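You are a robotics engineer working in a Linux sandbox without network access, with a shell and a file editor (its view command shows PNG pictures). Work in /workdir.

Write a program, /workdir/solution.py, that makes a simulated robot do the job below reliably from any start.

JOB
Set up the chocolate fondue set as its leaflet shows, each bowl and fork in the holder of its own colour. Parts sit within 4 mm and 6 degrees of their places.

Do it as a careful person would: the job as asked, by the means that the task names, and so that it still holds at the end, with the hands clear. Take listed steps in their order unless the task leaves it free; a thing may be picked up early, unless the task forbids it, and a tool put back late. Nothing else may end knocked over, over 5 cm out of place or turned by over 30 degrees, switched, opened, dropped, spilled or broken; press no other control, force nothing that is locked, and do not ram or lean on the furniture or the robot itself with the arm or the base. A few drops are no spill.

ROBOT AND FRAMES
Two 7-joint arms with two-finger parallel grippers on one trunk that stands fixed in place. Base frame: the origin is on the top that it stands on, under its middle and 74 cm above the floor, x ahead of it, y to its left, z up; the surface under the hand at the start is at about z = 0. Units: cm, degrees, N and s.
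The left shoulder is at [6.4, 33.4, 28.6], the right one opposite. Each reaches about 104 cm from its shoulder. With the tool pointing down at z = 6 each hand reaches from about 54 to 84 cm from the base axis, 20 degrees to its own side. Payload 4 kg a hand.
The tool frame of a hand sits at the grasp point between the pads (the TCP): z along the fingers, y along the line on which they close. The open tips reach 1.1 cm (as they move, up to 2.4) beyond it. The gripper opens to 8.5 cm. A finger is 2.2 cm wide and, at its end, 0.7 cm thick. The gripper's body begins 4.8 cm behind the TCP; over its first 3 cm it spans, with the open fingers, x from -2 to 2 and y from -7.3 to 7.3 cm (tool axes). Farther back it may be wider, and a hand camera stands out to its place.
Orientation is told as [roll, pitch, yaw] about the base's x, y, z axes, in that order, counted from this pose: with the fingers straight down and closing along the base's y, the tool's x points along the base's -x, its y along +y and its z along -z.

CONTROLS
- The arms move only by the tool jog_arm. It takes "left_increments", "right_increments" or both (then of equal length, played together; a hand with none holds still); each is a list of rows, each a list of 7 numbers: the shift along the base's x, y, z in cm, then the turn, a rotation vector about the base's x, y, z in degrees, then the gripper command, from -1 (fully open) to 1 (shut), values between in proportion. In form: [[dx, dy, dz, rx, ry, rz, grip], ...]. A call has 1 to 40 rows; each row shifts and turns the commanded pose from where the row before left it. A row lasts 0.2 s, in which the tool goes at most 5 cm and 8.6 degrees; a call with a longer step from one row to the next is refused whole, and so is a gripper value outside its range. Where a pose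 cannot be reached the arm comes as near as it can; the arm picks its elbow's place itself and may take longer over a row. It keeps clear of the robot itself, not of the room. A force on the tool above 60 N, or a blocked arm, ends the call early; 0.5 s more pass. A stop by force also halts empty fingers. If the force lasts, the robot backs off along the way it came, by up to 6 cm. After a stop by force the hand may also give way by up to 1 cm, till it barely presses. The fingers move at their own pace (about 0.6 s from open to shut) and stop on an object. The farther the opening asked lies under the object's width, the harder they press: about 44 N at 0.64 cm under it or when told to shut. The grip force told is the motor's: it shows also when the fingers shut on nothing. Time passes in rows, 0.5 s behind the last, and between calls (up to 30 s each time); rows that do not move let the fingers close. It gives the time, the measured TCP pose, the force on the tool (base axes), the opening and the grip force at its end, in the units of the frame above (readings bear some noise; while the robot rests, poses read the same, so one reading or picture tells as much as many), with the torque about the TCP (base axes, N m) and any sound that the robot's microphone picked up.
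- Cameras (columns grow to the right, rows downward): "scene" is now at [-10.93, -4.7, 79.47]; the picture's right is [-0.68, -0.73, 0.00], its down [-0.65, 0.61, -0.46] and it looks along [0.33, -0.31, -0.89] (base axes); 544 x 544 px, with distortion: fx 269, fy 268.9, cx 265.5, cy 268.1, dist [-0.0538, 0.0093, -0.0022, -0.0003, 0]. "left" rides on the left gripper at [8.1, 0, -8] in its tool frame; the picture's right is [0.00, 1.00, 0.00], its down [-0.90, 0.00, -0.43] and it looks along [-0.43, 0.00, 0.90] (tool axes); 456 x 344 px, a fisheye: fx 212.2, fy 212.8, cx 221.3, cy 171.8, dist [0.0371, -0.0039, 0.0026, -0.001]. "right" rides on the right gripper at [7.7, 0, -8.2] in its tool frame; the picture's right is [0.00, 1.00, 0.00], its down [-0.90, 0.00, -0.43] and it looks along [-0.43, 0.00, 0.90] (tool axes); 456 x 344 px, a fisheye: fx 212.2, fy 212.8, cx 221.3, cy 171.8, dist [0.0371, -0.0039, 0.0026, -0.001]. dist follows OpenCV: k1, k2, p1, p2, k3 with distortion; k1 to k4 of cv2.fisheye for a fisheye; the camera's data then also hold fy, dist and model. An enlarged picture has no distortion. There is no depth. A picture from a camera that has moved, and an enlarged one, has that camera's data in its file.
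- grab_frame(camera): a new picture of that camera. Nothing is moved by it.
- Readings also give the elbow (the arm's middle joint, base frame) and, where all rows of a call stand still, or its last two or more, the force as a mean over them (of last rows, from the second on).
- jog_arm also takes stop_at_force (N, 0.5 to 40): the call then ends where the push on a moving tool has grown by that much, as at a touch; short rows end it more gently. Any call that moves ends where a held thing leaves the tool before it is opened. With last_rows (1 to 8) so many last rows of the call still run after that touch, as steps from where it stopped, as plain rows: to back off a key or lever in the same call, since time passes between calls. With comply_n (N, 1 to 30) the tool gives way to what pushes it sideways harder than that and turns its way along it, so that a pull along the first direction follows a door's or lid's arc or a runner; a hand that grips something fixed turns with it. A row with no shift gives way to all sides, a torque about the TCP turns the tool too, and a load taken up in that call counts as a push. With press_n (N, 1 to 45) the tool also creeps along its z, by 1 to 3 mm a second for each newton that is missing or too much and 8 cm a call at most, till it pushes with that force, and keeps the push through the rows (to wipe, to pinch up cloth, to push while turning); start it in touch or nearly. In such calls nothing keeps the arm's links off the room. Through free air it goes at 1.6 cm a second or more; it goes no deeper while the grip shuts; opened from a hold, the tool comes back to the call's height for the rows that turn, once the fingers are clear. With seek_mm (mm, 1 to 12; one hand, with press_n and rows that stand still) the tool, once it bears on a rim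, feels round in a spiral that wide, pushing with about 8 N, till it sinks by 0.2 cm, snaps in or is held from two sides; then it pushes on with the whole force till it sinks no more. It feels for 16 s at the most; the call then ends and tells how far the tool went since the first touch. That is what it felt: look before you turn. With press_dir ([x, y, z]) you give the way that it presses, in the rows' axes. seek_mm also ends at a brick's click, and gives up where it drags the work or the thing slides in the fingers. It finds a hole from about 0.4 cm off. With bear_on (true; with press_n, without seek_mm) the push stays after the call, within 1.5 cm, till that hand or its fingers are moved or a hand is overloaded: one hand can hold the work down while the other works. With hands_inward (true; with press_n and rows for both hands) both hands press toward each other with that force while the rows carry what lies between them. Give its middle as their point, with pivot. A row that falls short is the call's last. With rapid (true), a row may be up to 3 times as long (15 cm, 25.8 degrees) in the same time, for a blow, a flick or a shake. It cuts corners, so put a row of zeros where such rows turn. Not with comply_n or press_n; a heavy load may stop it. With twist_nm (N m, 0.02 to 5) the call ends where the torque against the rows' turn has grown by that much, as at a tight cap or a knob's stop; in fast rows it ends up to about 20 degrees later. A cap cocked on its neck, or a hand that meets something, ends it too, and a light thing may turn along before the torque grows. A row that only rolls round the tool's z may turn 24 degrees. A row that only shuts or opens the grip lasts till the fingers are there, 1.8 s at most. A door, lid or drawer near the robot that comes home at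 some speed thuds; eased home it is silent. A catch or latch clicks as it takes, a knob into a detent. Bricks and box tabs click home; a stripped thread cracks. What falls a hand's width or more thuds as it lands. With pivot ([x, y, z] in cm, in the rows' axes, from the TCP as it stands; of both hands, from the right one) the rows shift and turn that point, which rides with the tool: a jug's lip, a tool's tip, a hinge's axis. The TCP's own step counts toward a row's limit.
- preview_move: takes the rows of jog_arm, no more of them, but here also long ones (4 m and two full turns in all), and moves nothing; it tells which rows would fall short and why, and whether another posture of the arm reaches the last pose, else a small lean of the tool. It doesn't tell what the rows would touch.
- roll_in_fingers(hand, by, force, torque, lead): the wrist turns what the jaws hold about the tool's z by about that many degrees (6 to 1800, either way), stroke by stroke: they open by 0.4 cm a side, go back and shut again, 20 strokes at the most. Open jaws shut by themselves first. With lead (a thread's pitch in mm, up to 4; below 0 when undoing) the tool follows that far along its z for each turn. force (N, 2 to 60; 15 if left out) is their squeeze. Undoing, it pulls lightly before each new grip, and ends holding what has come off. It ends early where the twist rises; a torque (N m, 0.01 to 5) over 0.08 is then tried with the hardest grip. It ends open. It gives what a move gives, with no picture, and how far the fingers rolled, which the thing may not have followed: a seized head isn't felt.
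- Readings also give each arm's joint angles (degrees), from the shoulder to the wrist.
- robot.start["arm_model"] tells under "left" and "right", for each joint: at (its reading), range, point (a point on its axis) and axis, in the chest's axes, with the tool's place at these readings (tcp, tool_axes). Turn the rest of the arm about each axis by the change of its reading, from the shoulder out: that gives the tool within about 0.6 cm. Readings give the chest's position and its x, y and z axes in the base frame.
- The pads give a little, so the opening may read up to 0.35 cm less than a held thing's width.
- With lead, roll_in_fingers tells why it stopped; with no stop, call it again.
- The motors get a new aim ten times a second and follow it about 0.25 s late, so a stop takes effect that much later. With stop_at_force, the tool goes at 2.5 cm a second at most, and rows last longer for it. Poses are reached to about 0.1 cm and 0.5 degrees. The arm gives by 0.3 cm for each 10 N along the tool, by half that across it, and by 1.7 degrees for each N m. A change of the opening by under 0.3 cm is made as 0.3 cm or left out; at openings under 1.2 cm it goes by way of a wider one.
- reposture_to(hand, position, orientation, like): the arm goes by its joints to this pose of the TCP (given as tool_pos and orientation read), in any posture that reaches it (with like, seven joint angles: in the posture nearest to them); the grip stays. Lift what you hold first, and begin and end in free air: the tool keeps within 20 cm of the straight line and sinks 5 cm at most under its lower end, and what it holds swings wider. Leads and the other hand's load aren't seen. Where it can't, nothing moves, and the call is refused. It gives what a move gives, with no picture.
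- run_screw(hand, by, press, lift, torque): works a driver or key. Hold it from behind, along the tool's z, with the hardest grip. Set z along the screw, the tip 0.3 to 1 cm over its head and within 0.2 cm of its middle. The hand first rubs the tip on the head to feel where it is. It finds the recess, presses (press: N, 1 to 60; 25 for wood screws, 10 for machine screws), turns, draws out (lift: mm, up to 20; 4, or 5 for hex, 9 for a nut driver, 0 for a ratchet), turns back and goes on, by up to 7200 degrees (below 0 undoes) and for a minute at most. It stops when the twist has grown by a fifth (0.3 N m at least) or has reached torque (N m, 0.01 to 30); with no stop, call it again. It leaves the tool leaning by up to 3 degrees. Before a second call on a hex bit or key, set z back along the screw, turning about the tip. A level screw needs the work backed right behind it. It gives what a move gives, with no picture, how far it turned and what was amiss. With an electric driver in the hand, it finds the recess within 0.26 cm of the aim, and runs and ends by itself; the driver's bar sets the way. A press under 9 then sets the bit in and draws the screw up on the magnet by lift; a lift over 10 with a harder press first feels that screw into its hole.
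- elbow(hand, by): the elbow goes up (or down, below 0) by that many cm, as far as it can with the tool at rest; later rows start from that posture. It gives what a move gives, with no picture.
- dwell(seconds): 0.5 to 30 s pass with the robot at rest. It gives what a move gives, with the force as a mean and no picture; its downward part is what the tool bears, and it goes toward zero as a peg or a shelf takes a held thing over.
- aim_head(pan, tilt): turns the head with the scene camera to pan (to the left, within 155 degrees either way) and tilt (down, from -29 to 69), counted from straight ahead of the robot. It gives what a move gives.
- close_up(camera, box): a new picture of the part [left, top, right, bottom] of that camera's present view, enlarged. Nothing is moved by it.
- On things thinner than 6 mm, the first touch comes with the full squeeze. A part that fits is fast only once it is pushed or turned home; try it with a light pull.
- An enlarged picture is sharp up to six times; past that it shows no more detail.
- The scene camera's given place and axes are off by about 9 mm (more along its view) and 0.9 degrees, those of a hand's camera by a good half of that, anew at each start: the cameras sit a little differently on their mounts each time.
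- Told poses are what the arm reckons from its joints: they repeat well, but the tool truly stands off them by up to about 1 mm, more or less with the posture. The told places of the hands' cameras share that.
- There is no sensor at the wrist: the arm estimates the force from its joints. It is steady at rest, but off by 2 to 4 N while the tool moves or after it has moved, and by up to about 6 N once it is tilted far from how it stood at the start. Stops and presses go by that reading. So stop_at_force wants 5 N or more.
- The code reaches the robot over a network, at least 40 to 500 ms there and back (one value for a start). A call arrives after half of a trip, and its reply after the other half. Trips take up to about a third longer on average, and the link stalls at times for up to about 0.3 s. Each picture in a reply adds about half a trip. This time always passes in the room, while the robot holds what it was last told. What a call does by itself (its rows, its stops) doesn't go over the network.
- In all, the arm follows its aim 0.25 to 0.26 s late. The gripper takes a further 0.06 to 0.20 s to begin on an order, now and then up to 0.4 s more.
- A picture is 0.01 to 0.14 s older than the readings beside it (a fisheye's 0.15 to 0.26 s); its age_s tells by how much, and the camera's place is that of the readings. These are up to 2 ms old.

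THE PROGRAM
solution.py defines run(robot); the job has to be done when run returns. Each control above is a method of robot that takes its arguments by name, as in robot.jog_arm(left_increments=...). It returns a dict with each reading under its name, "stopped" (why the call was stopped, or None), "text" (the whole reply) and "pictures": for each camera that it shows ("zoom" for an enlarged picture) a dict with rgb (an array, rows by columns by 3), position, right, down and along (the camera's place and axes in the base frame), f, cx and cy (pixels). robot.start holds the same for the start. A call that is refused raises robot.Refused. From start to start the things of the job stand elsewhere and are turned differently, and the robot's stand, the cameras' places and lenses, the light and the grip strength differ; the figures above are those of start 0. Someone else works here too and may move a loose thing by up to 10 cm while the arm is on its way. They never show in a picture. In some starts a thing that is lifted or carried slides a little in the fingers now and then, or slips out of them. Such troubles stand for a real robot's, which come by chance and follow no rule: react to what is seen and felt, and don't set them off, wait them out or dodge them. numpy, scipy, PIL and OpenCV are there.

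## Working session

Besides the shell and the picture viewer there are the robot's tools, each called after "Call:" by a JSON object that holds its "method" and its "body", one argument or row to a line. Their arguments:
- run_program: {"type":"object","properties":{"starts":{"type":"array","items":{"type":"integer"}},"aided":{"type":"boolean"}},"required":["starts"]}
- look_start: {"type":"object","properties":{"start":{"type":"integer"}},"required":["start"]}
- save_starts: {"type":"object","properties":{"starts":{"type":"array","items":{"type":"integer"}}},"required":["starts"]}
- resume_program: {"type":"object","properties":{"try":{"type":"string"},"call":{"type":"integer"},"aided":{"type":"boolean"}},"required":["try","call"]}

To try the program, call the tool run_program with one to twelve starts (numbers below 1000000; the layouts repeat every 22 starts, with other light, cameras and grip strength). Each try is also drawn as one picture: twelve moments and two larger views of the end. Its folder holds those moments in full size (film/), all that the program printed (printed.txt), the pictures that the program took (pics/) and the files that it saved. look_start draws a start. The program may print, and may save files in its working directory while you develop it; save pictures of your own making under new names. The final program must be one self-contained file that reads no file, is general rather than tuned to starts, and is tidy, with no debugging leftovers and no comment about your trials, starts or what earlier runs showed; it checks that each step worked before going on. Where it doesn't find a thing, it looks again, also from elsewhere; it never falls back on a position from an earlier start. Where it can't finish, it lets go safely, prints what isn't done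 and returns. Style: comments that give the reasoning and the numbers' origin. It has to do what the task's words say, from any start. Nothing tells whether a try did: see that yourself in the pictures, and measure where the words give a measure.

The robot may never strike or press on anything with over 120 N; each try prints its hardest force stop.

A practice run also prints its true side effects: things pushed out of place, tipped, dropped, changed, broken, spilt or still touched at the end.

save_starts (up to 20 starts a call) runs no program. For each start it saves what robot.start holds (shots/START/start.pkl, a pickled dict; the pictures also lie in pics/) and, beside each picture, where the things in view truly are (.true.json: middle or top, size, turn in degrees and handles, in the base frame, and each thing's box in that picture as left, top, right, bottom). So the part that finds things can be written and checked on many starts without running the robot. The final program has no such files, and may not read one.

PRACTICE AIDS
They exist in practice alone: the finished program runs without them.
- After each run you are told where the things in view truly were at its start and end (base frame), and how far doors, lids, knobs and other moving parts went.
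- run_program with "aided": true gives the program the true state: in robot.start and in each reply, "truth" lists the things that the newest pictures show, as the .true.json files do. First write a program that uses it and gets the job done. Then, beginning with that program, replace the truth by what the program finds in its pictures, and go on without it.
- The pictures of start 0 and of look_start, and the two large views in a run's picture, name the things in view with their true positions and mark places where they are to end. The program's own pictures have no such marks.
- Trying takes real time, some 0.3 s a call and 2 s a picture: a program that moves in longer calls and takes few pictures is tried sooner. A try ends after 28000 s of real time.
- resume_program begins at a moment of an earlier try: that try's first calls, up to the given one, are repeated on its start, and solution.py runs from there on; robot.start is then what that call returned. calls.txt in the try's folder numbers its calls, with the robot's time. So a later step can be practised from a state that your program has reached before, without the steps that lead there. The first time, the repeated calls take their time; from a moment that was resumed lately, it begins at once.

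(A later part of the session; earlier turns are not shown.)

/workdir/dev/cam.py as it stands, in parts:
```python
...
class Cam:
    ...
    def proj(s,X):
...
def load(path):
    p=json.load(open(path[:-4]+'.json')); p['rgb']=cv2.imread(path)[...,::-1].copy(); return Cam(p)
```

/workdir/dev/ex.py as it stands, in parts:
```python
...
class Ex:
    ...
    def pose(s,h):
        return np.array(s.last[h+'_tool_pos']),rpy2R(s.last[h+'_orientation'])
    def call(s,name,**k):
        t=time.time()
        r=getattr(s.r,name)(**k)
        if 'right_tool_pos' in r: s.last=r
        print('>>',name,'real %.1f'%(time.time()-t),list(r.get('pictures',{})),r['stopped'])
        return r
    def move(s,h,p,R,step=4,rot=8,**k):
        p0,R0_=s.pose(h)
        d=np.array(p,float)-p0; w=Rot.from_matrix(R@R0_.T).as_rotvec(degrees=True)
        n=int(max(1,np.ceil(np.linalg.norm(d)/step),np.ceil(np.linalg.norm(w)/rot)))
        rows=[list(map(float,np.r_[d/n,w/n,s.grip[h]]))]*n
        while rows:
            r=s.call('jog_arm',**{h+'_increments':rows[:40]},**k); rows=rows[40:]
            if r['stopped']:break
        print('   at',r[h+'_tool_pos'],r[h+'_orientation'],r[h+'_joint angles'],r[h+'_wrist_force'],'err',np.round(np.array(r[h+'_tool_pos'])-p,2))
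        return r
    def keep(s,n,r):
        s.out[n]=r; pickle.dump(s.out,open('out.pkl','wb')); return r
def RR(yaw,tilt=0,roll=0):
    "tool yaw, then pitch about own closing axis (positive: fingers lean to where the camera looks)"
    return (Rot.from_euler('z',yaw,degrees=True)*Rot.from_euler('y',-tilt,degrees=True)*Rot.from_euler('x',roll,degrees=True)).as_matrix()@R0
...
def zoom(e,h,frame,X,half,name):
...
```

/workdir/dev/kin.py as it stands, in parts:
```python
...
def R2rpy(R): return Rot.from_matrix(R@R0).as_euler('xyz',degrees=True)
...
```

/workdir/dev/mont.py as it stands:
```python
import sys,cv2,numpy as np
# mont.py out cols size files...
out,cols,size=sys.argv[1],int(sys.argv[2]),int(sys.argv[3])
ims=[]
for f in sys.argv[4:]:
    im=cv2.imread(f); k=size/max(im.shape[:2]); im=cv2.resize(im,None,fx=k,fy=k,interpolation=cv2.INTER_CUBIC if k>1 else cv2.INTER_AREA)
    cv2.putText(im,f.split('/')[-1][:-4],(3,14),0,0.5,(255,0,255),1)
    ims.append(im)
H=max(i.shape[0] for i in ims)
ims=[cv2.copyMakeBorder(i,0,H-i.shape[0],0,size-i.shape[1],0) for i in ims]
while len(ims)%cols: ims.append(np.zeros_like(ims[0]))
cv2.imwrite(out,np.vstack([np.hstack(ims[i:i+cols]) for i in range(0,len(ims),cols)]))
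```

View /tmp/a.png

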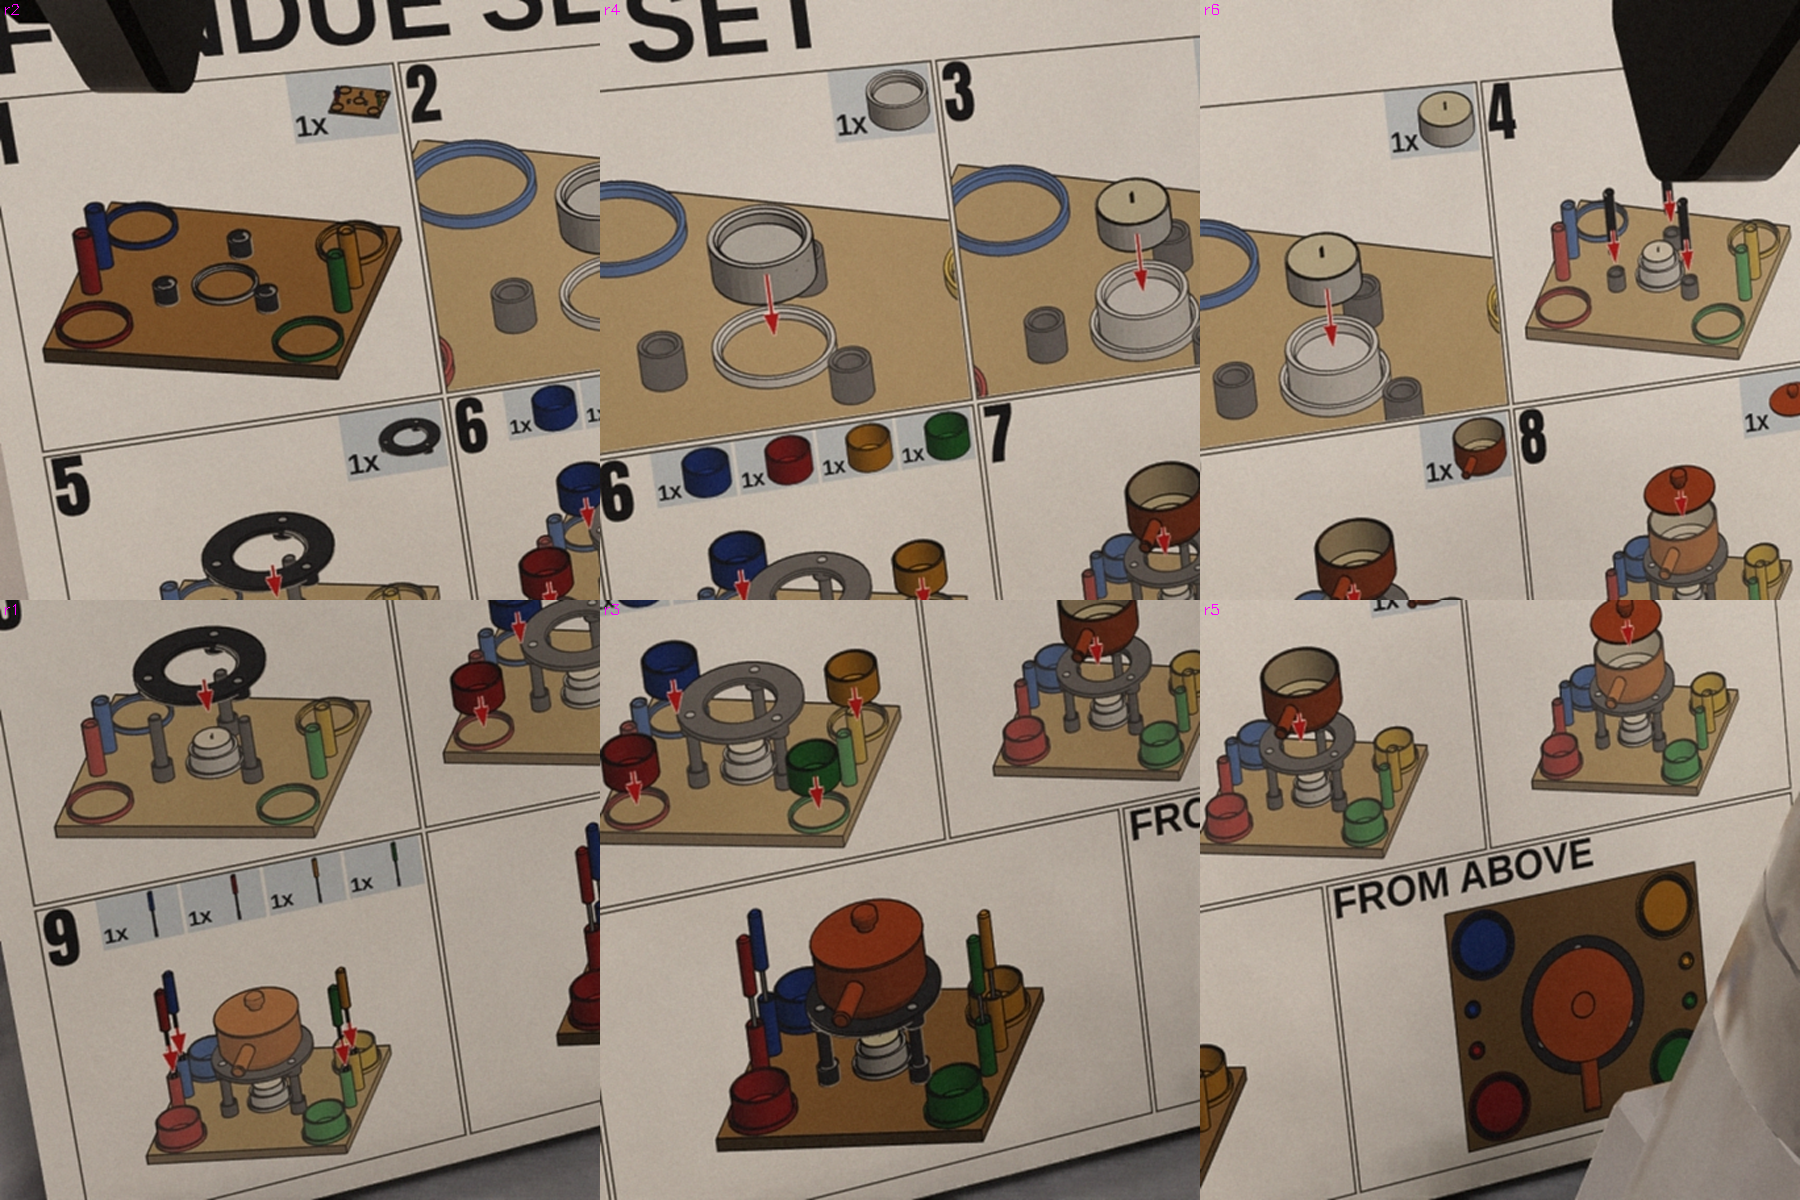

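View /tmp/b.png

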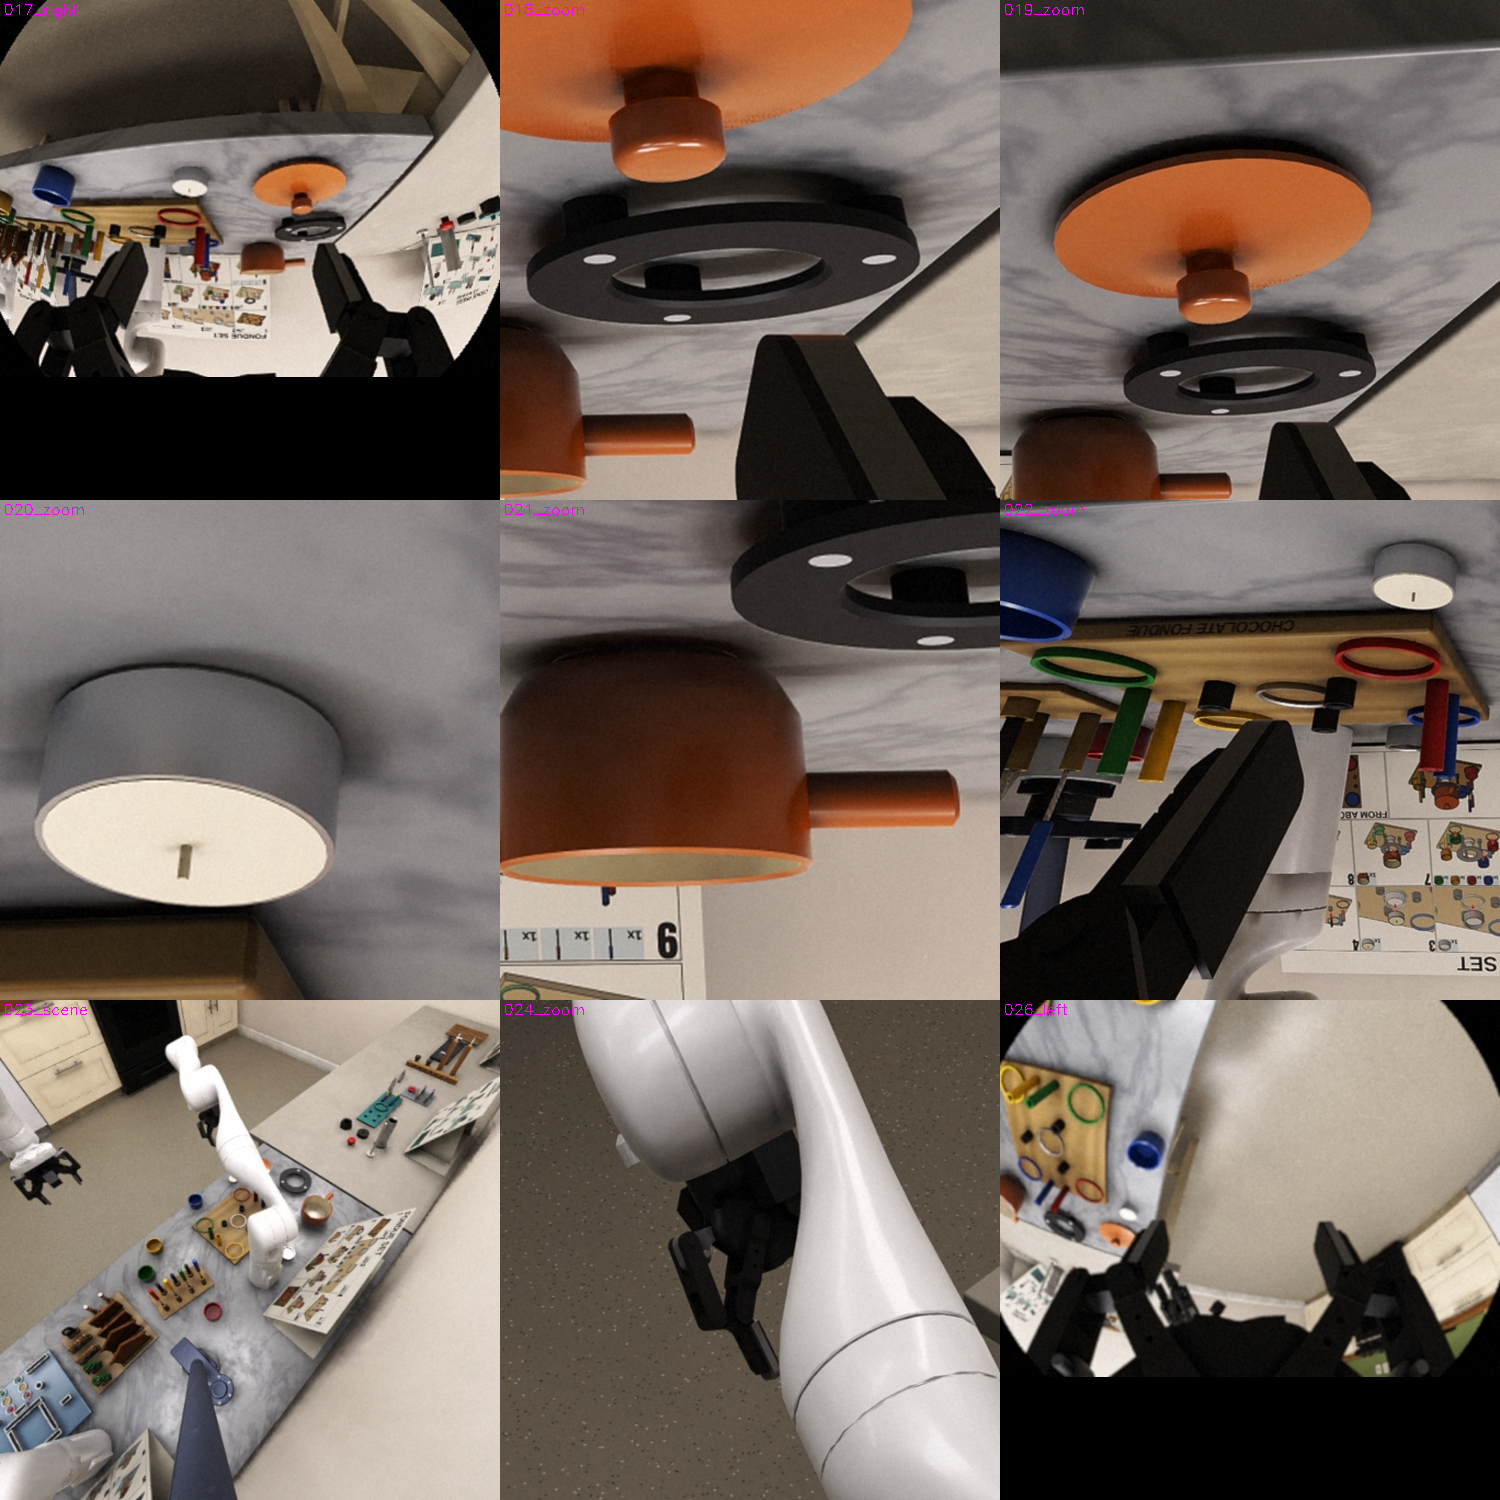

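```bash
cd /workdir && python3 - <<'E'
import sys;sys.path.insert(0,'dev')
from cam import *
ims=[]
for s in range(20):
    c=load(f'shots/{s}/pics/000_scene.png')
    xs=np.arange(52,-28,-0.25); ys=np.arange(22,-98,-0.25)
    X=np.stack(np.broadcast_arrays(xs[:,None],ys[None],1.0),-1)
    uv=c.proj(X).astype(np.float32)
    im=cv2.remap(c.rgb,uv[...,0],uv[...,1],cv2.INTER_CUBIC)[...,::-1].copy()
    cv2.putText(im,str(s),(5,25),0,1,(255,0,255),2); ims.append(im)
cv2.imwrite('/tmp/a.png',np.vstack([np.hstack(ims[i:i+4]) for i in range(0,20,4)]))
E
```

```text
(no output)
```

View /tmp/a.png

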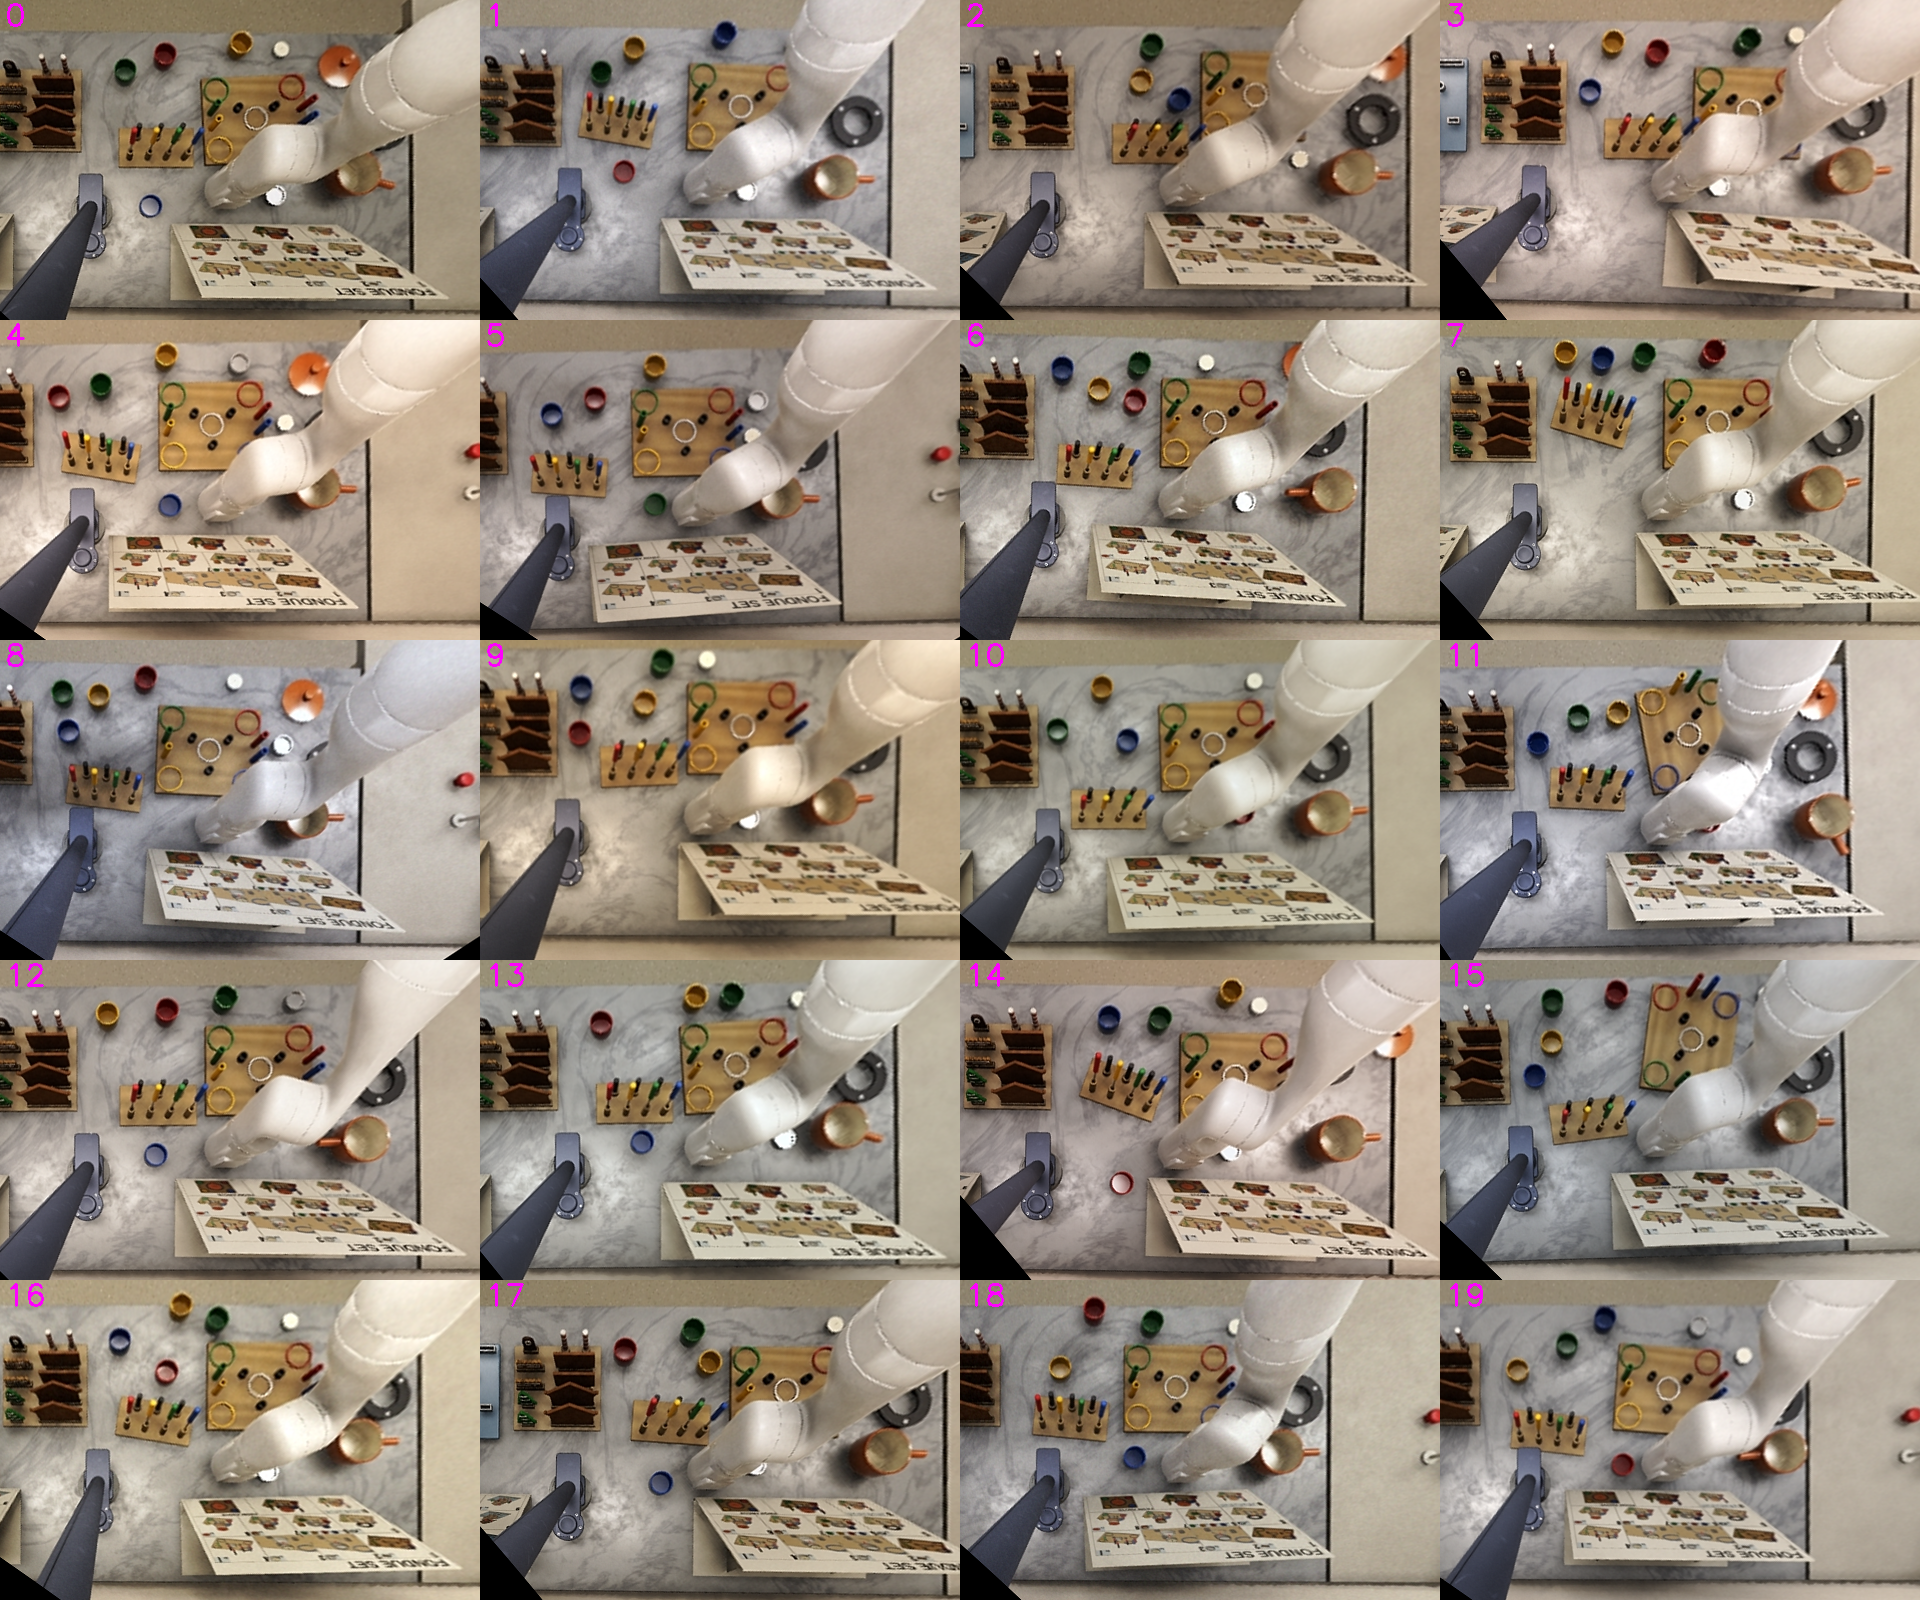

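```bash
cd /workdir && cat > solution.py <<'E'
import sys; sys.path.insert(0,'/workdir/dev')
from ex import *
def rep(e,h,p,R,like=None):
    k=dict(hand=h,position=list(map(float,p)),orientation=list(map(float,R2rpy(R))))
    if like is not None: k['like']=like
    try:
        r=e.call('reposture_to',**k); print('   at',r[h+'_tool_pos'],r[h+'_orientation'],r[h+'_joint angles'],r['t'])
    except e.r.Refused as x: print('refused',x)
def run(robot):
    e=Ex(robot)
    e.move('left',[48,12,34],RR(0))
    e.move('right',[45,-25,30],RR(90))
    rep(e,'left',[45,-2,38],RR(-90,60))
    f=e.keep('a',e.call('grab_frame',camera='left'))
    zoom(e,'left',f,[45,-25,40],16,'a1')
    e.move('right',[45,-25,30],RR(180))
    zoom(e,'left',f,[45,-25,40],16,'a2')
    e.move('right',[45,-25,30],RR(90))
    for g in (-0.3,0.5,1):
        e.grip['right']=g
        r=e.move('right',[45,-25,30],RR(90)); r=e.call('dwell',seconds=1); print(r['right_grip_width'],r['right_finger_force'])
        zoom(e,'left',f,[45,-25,36],10,'g%s'%g)
        e.keep('own%s'%g,e.call('grab_frame',camera='right'))
    e.move('left',[45,20,45],e.pose('left')[1])
    e.grip['right']=-1
    e.move('right',[40,-15,35],RR(165,30))
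    f=e.keep('b',e.call('grab_frame',camera='right'))
    e.move('right',[20,-12,35],RR(200,30))
    f=e.keep('c',e.call('grab_frame',camera='right'))
    rep(e,'left',[5,30,40],RR(-100,50))
    f=e.keep('d',e.call('grab_frame',camera='left'))
E
```

```text
(no output)
```

Call:
{"method": "run_program", "body": {
  "starts": [1],
  "aided": true
}}

```text
start 1: the program ran to its end; ended at 44 s after 27 calls; force stops 0; side effects: none; picture: runs/006_start1/film.png
truly, at the start (base frame, cm): fondue board middle [25.7, -42.1, 3.8], turned 89.0 degrees; burner cup middle [4.6, -44.0, 1.1], turned 25.0 degrees; tea light middle [41.3, -55.8, 0.8], turned -71.0 degrees; stand leg middle [23.4, -16.7, 4.6], turned 81.0 degrees; stand leg middle [24.2, -11.7, 4.6], turned 81.0 degrees; stand leg middle [25.0, -6.8, 4.6], turned 81.0 degrees; pot ring middle [22.5, -71.7, 0.9], turned 84.0 degrees; fondue pot middle [7.1, -65.3, 3.3], turned 0.0 degrees; fondue pot lid middle [38.6, -67.7, 1.8], turned -30.0 degrees; green dip bowl middle [33.6, -6.9, 1.6], turned 4.0 degrees; green fondue fork middle [19.2, -13.2, 8.5], turned 81.0 degrees; yellow dip bowl middle [39.8, -15.1, 1.6], turned -14.0 degrees; yellow fondue fork middle [19.9, -8.7, 8.5], turned 81.0 degrees; red dip bowl middle [8.8, -12.9, 1.6], turned -46.0 degrees; red fondue fork middle [20.6, -4.1, 8.5], turned 81.0 degrees; blue dip bowl middle [43.7, -37.7, 1.6], turned 32.0 degrees
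truly, at the end (base frame, cm): fondue board middle [25.7, -42.1, 3.8], turned 89.0 degrees; burner cup middle [4.6, -44.0, 1.1], turned 25.0 degrees; tea light middle [41.3, -55.8, 0.8], turned -71.0 degrees; stand leg middle [23.4, -16.7, 4.6], turned 81.0 degrees; stand leg middle [24.2, -11.7, 4.6], turned 81.0 degrees; stand leg middle [25.0, -6.8, 4.6], turned 81.0 degrees; pot ring middle [22.5, -71.7, 0.9], turned 84.0 degrees; fondue pot middle [7.1, -65.3, 3.3], turned 0.0 degrees; fondue pot lid middle [38.6, -67.7, 1.8], turned -30.0 degrees; green dip bowl middle [33.6, -6.9, 1.6], turned 4.0 degrees; green fondue fork middle [19.2, -13.2, 8.5], turned 81.0 degrees; yellow dip bowl middle [39.8, -15.1, 1.6], turned -14.0 degrees; yellow fondue fork middle [19.9, -8.7, 8.5], turned 81.0 degrees; red dip bowl middle [8.8, -12.9, 1.6], turned -46.0 degrees; red fondue fork middle [20.6, -4.1, 8.5], turned 81.0 degrees; blue dip bowl middle [43.7, -37.7, 1.6], turned 32.0 degrees
2.0, 37.98] [-0.1, -59.8, -89.9] [11.7, 17.1, -0.1, 102.0, -67.3, 66.5, -68.9] 18.0
>> grab_frame real 2.6 ['left'] None
>> close_up real 1.3 ['zoom'] None
    a1 [121, 118, 319, 316] 1.82 times; it has an f, cx and cy of its own
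>> jog_arm real 2.2 [] None
   at [44.99, -24.97, 30.01] [0.4, 0.1, -179.5] [27.8, 13.2, 20.5, 93.3, -4.4, 74.4, -6.2] [-0.7, 1.0, 1.2] err [-0.01  0.03  0.01]
>> close_up real 1.2 ['zoom'] None
    a2 [121, 118, 319, 316] 1.82 times; it has an f, cx and cy of its own
>> jog_arm real 3.1 [] None
   at [45.02, -24.96, 30.03] [-0.5, -0.2, 89.7] [40.1, 13.9, 36.7, 94.1, -8.8, 74.3, -92.2] [0.3, 0.5, 0.3] err [0.02 0.04 0.03]
>> jog_arm real 1.9 [] None
   at [44.92, -25.05, 30.05] [0.4, -0.1, 90.2] [39.6, 14.5, 36.6, 93.4, -9.0, 75.4, -91.3] [1.4, 0.2, -0.2] err [-0.08 -0.05  0.05]
>> dwell real 1.1 [] None
5.52 0.1
>> close_up real 1.8 ['zoom'] None
    g-0.3 [158, 130, 283, 255] 3.39 times; it has an f, cx and cy of its own
>> grab_frame real 1.5 ['right'] None
>> jog_arm real 1.0 [] None
   at [45.06, -25.0, 29.95] [-0.3, 0.0, 89.7] [40.0, 14.2, 36.7, 93.9, -8.8, 74.4, -92.1] [1.2, 0.5, -0.4] err [ 0.06  0.   -0.05]
>> dwell real 1.5 [] None
2.11 0.1
>> close_up real 1.9 ['zoom'] None
    g0.5 [158, 130, 283, 255] 3.39 times; it has an f, cx and cy of its own
>> grab_frame real 1.2 ['right'] None
>> jog_arm real 1.5 [] None
   at [45.03, -24.94, 30.03] [0.1, 0.3, 90.2] [40.0, 14.5, 36.6, 93.5, -8.6, 75.0, -91.9] [-0.1, 0.7, 0.7] err [0.03 0.06 0.03]
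>> dwell real 1.6 [] None
0.0 18.1
>> close_up real 1.3 ['zoom'] None
    g1 [158, 130, 283, 255] 3.39 times; it has an f, cx and cy of its own
>> grab_frame real 1.4 ['right'] None
>> jog_arm real 1.8 [] None
   at [44.98, 20.03, 44.98] [0.1, -59.8, -89.9] [-11.5, 15.1, 10.7, 91.1, -57.2, 100.3, -64.5] [-1.2, 2.3, 0.4] err [-0.02  0.03 -0.02]
>> jog_arm real 2.6 [] None
   at [39.95, -15.07, 35.06] [0.1, -30.0, 165.3] [26.7, 28.3, 18.7, 69.7, -21.1, 110.9, -25.2] [-1.1, 1.3, 0.8] err [-0.05 -0.07  0.06]
>> grab_frame real 1.9 ['right'] None
>> jog_arm real 2.0 [] None
   at [20.1, -12.01, 35.01] [0.0, -30.1, -160.3] [45.7, 11.5, 4.4, 93.3, -11.8, 103.3, -21.3] [-0.1, 2.3, 0.4] err [ 0.1  -0.01  0.01]
>> grab_frame real 1.4 ['right'] None
>> reposture_to real 3.1 [] stopped (left hand): the arm was blocked; the commanded pose is now the measured one
   at [8.62, 27.51, 42.74] [-0.5, -48.2, -96.5] [26.6, -43.7, 40.2, 118.4, -21.7, 106.1, -85.2] 43.5
>> grab_frame real 2.2 ['left'] None
```

```bash
cd /workdir && P=runs/006_start1/pics; python3 dev/mont.py /tmp/b.png 4 480 $(ls $P/*.png | grep -v 000_)
```

```text
(no output)
```

View /tmp/b.png

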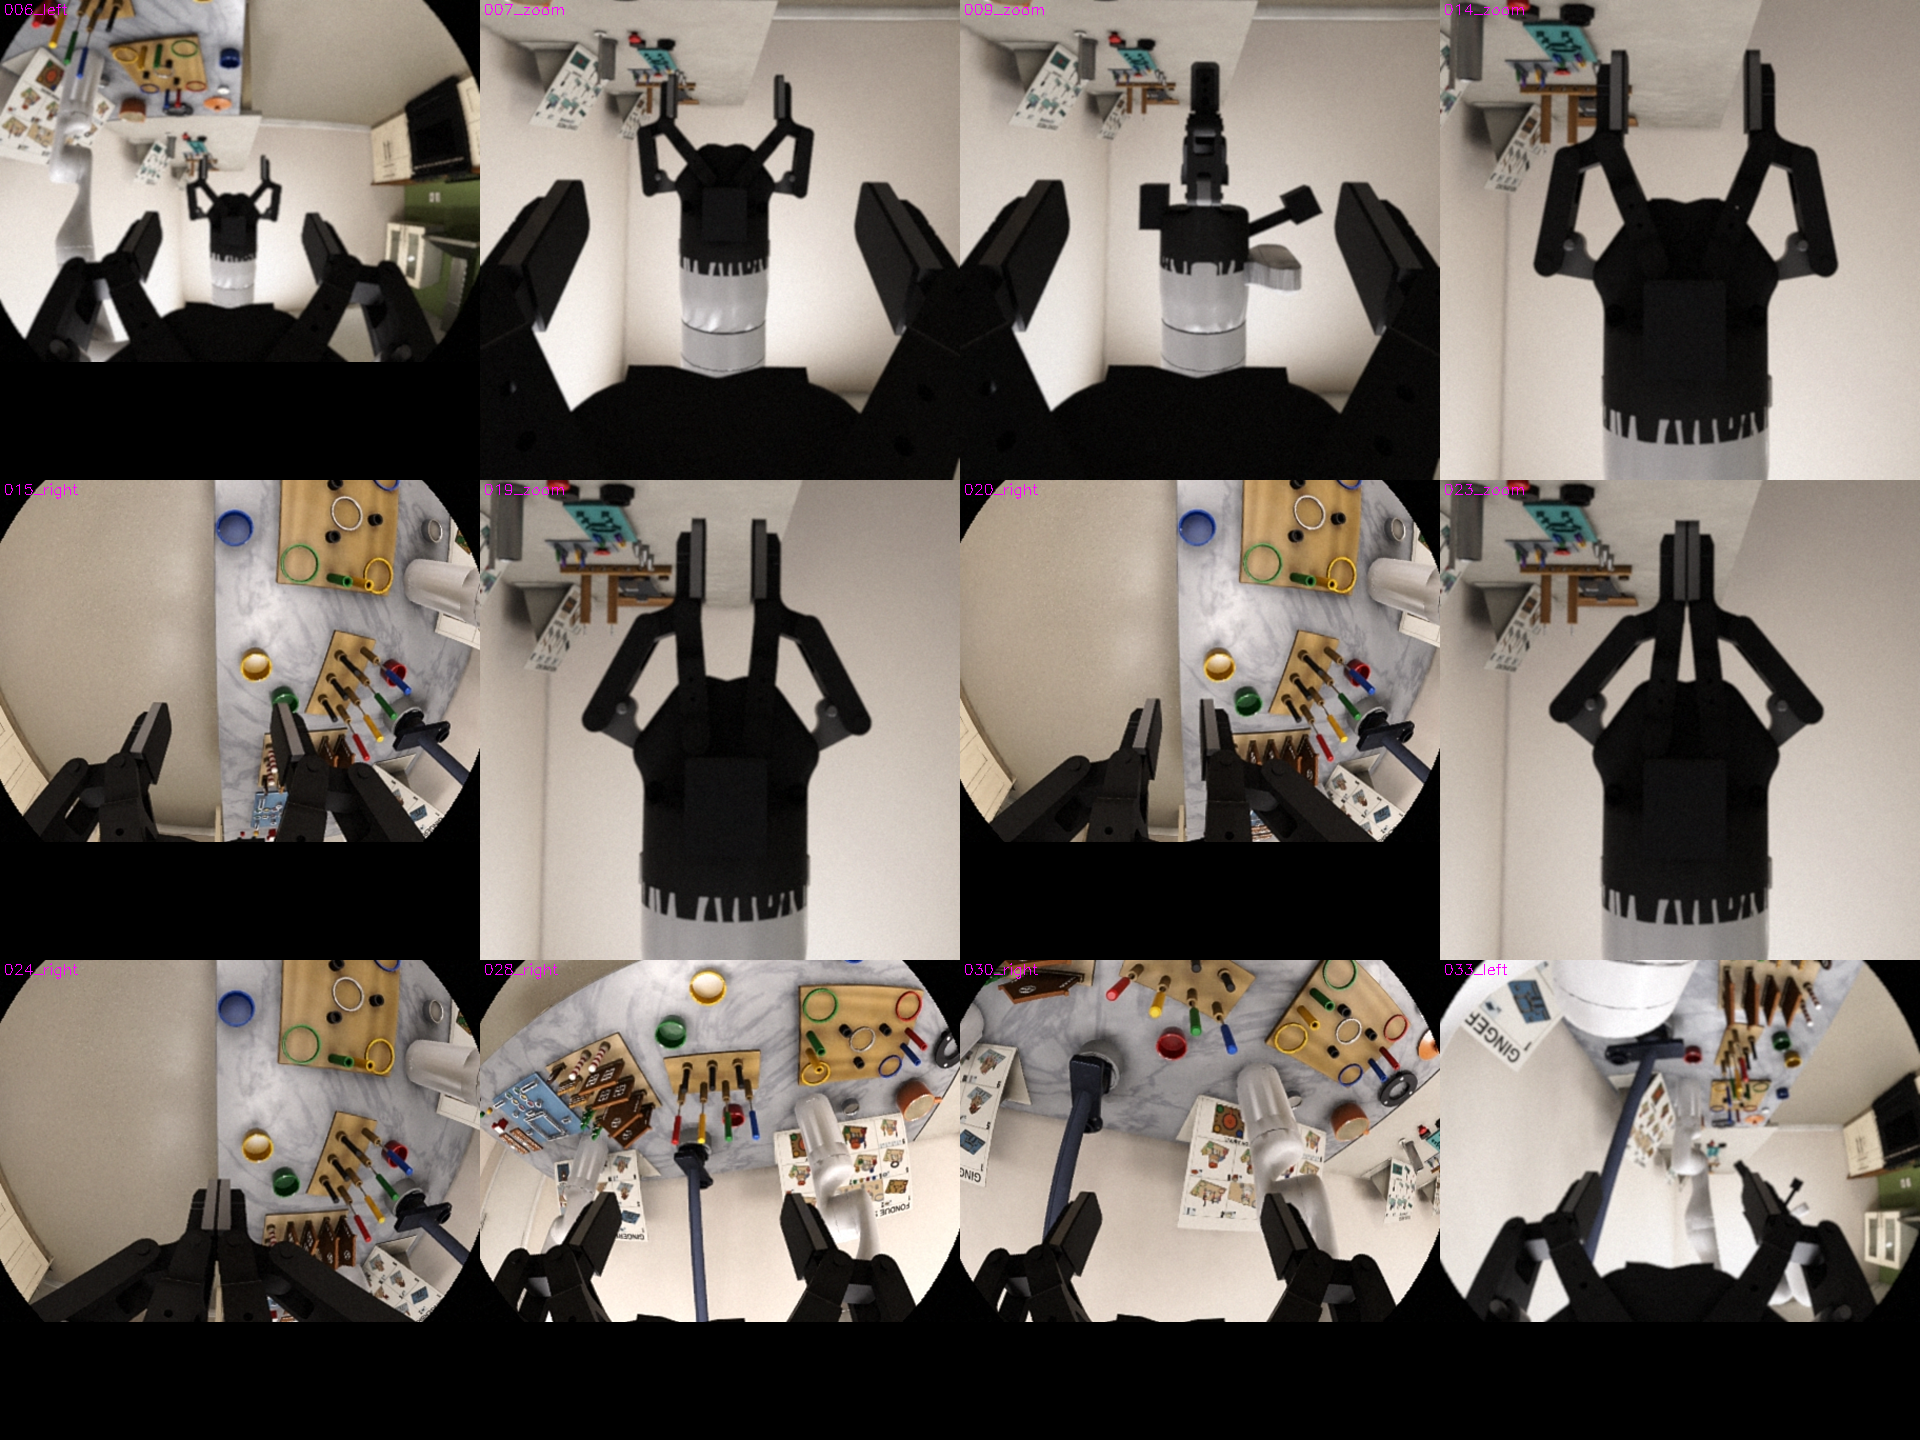

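```bash
cd /workdir && python3 - <<'E'
import sys;sys.path.insert(0,'dev')
from cam import *
P='runs/006_start1/pics/'
outs=[]
for n,sg,yy in (('009',1,-25),('007',1,-24),('014',1,-24),('019',1,-24)):
    c=load(P+n+'_zoom.png')
    k=22
    xs=np.arange(-9,12,1/k) if n=='009' else np.arange(-9,9,1/k); zs=np.arange(-3,25,1/k)
    X=np.stack(np.broadcast_arrays(45+xs[None],yy,30+zs[:,None]),-1)
    uv=c.proj(X).astype(np.float32)
    im=cv2.remap(c.rgb,uv[...,0],uv[...,1],cv2.INTER_CUBIC)[...,::-1]
    im=(255*(im/255)**0.5).astype(np.uint8).copy()
    for x in range(int(xs[0]),12):
        u=int((x-xs[0])*k); cv2.line(im,(u,0),(u,im.shape[0]),(0,0,255) if x%5==0 else (255,200,0),1)
    for z in range(-3,25):
        v=int((z+3)*k); cv2.line(im,(0,v),(im.shape[1],v),(0,0,255) if z%5==0 else (255,200,0),1); cv2.putText(im,str(-z),(0,v),0,0.4,(0,0,0))
    outs.append(im)
cv2.imwrite('/tmp/a.png',np.hstack(outs))
E
```

```text
(no output)
```

View /tmp/a.png

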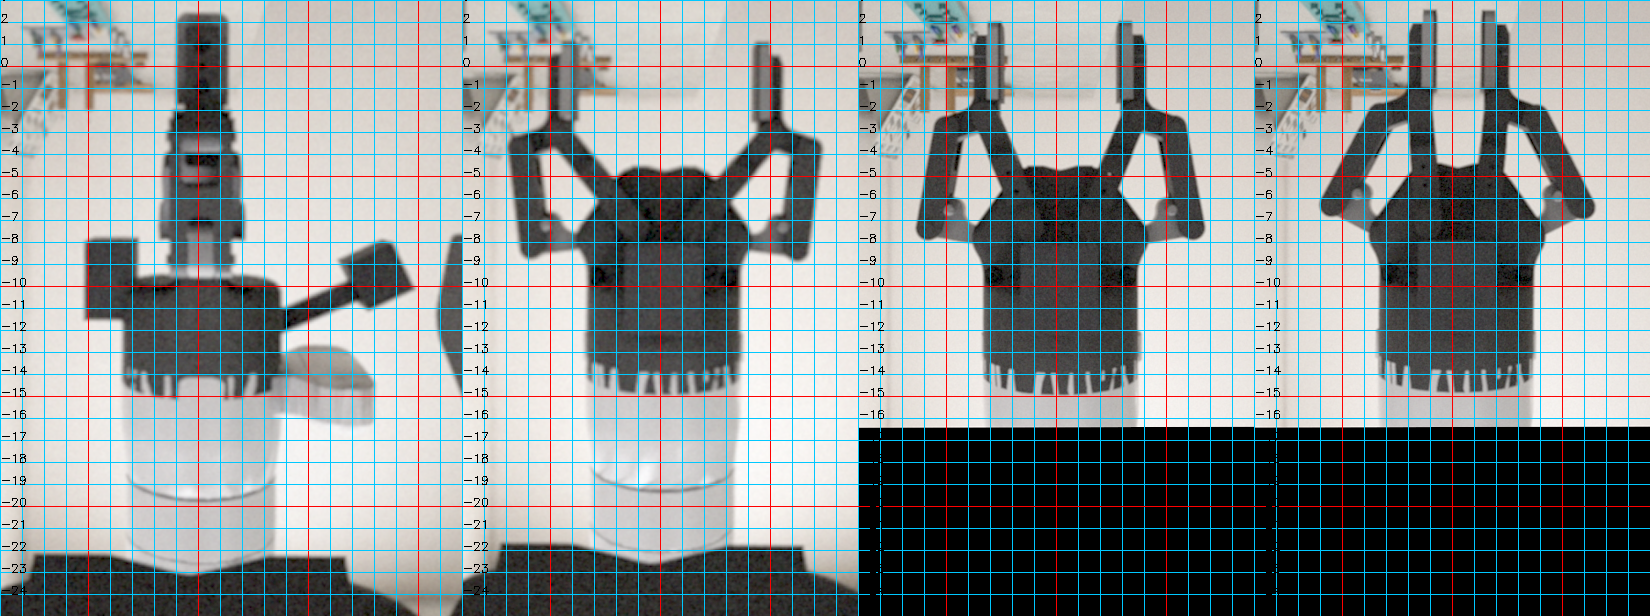

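```bash
cd /workdir && cat >> dev/ex.py <<'E'
def view_pose(X,dist,yaw,tilt):
    "TCP pose from which the camera has X on its axis at that distance"
    R=RR(yaw,tilt); a=R@np.array([-0.43,0,0.903]); return np.array(X,float)-a*dist-R@np.array([7.7,0,-8.2]),R
E
cat > solution.py <<'E'
import sys; sys.path.insert(0,'/workdir/dev')
from ex import *
def run(robot):
    e=Ex(robot)
    T={t['name']:np.array(t['centre']) for t in robot.start['truth']}
    e.move('left',[45,25,40],RR(0))
    e.move('right',[40,-45,30],RR(90))
    def show(r): print('     ',r['right_tool_pos'],r['right_orientation'],r['right_wrist_force'],r['right_moment'])
    show(e.call('dwell',seconds=0.5));show(e.call('dwell',seconds=2))
    for d in ([.05,0,0],[.05,0,0],[-.05,0,0],[-.05,0,0],[0,.05,0],[0,-.1,0],[0,0,-.1],[0,0,-1],[0,0,-1],[0,0,2]):
        print(d);show(e.call('jog_arm',right_increments=[d+[0,0,0,-1]]))
    for d in ([.2,0,0],[.2,0,0],[-.2,0,0],[0,.2,0],[0,-.2,0]):
        print('rot',d);show(e.call('jog_arm',right_increments=[[0,0,0]+d+[-1]]))
    B=T['fondue board']*[1,1,0]+[0,0,2]
    for i,(yaw,tilt,dist) in enumerate([(90,0,36),(135,10,34),(180,15,32),(230,5,36),(180,-10,38)]):
        p,R=view_pose(B,dist,yaw,tilt); e.move('right',p,R)
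        f=e.keep('f%d'%i,e.call('grab_frame',camera='right'))
        zoom(e,'right',f,B,16,'B%d'%i)
        if i in (1,2,4):
          zoom(e,'right',f,B,7.5,'C%d'%i)
          zoom(e,'right',f,B+[5,11,2],7,'G%d'%i)
          zoom(e,'right',f,B+[5,-11,2],7,'R%d'%i)
    for n,half,views in (('pot ring',8,[(150,0,30),(150,35,28)]),('fondue pot',10,[(120,0,32),(110,35,30)]),('fondue pot lid',7,[(150,0,28),(160,25,22)]),('tea light',3.5,[(150,0,24),(160,25,22)]),('blue dip bowl',4.5,[(170,0,24),(180,25,22)])):
        for j,(yaw,tilt,dist) in enumerate(views):
            p,R=view_pose(T[n],dist,yaw,tilt); 
            q=e.pose('right')[0]
            e.move('right',p,R)
            f=e.keep('f%s%d'%(n,j),e.call('grab_frame',camera='right'))
            zoom(e,'right',f,T[n],half,'%s%d'%(n,j))
    e.move('right',[40,-25,30],RR(190))
    X=np.array([21.5,-13,6])
    for j,(yaw,tilt,dist) in enumerate([(190,0,42),(200,25,38),(250,10,44)]):
        p,R=view_pose(X,dist,yaw,tilt); e.move('right',p,R)
        f=e.keep('fk%d'%(j),e.call('grab_frame',camera='right'))
        zoom(e,'right',f,X,13,'K%d'%j)
        zoom(e,'right',f,[21,-17,4],6,'Kb%d'%j)
        zoom(e,'right',f,[19,-15,12],6,'Kc%d'%j)
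E
```

```text
(no output)
```

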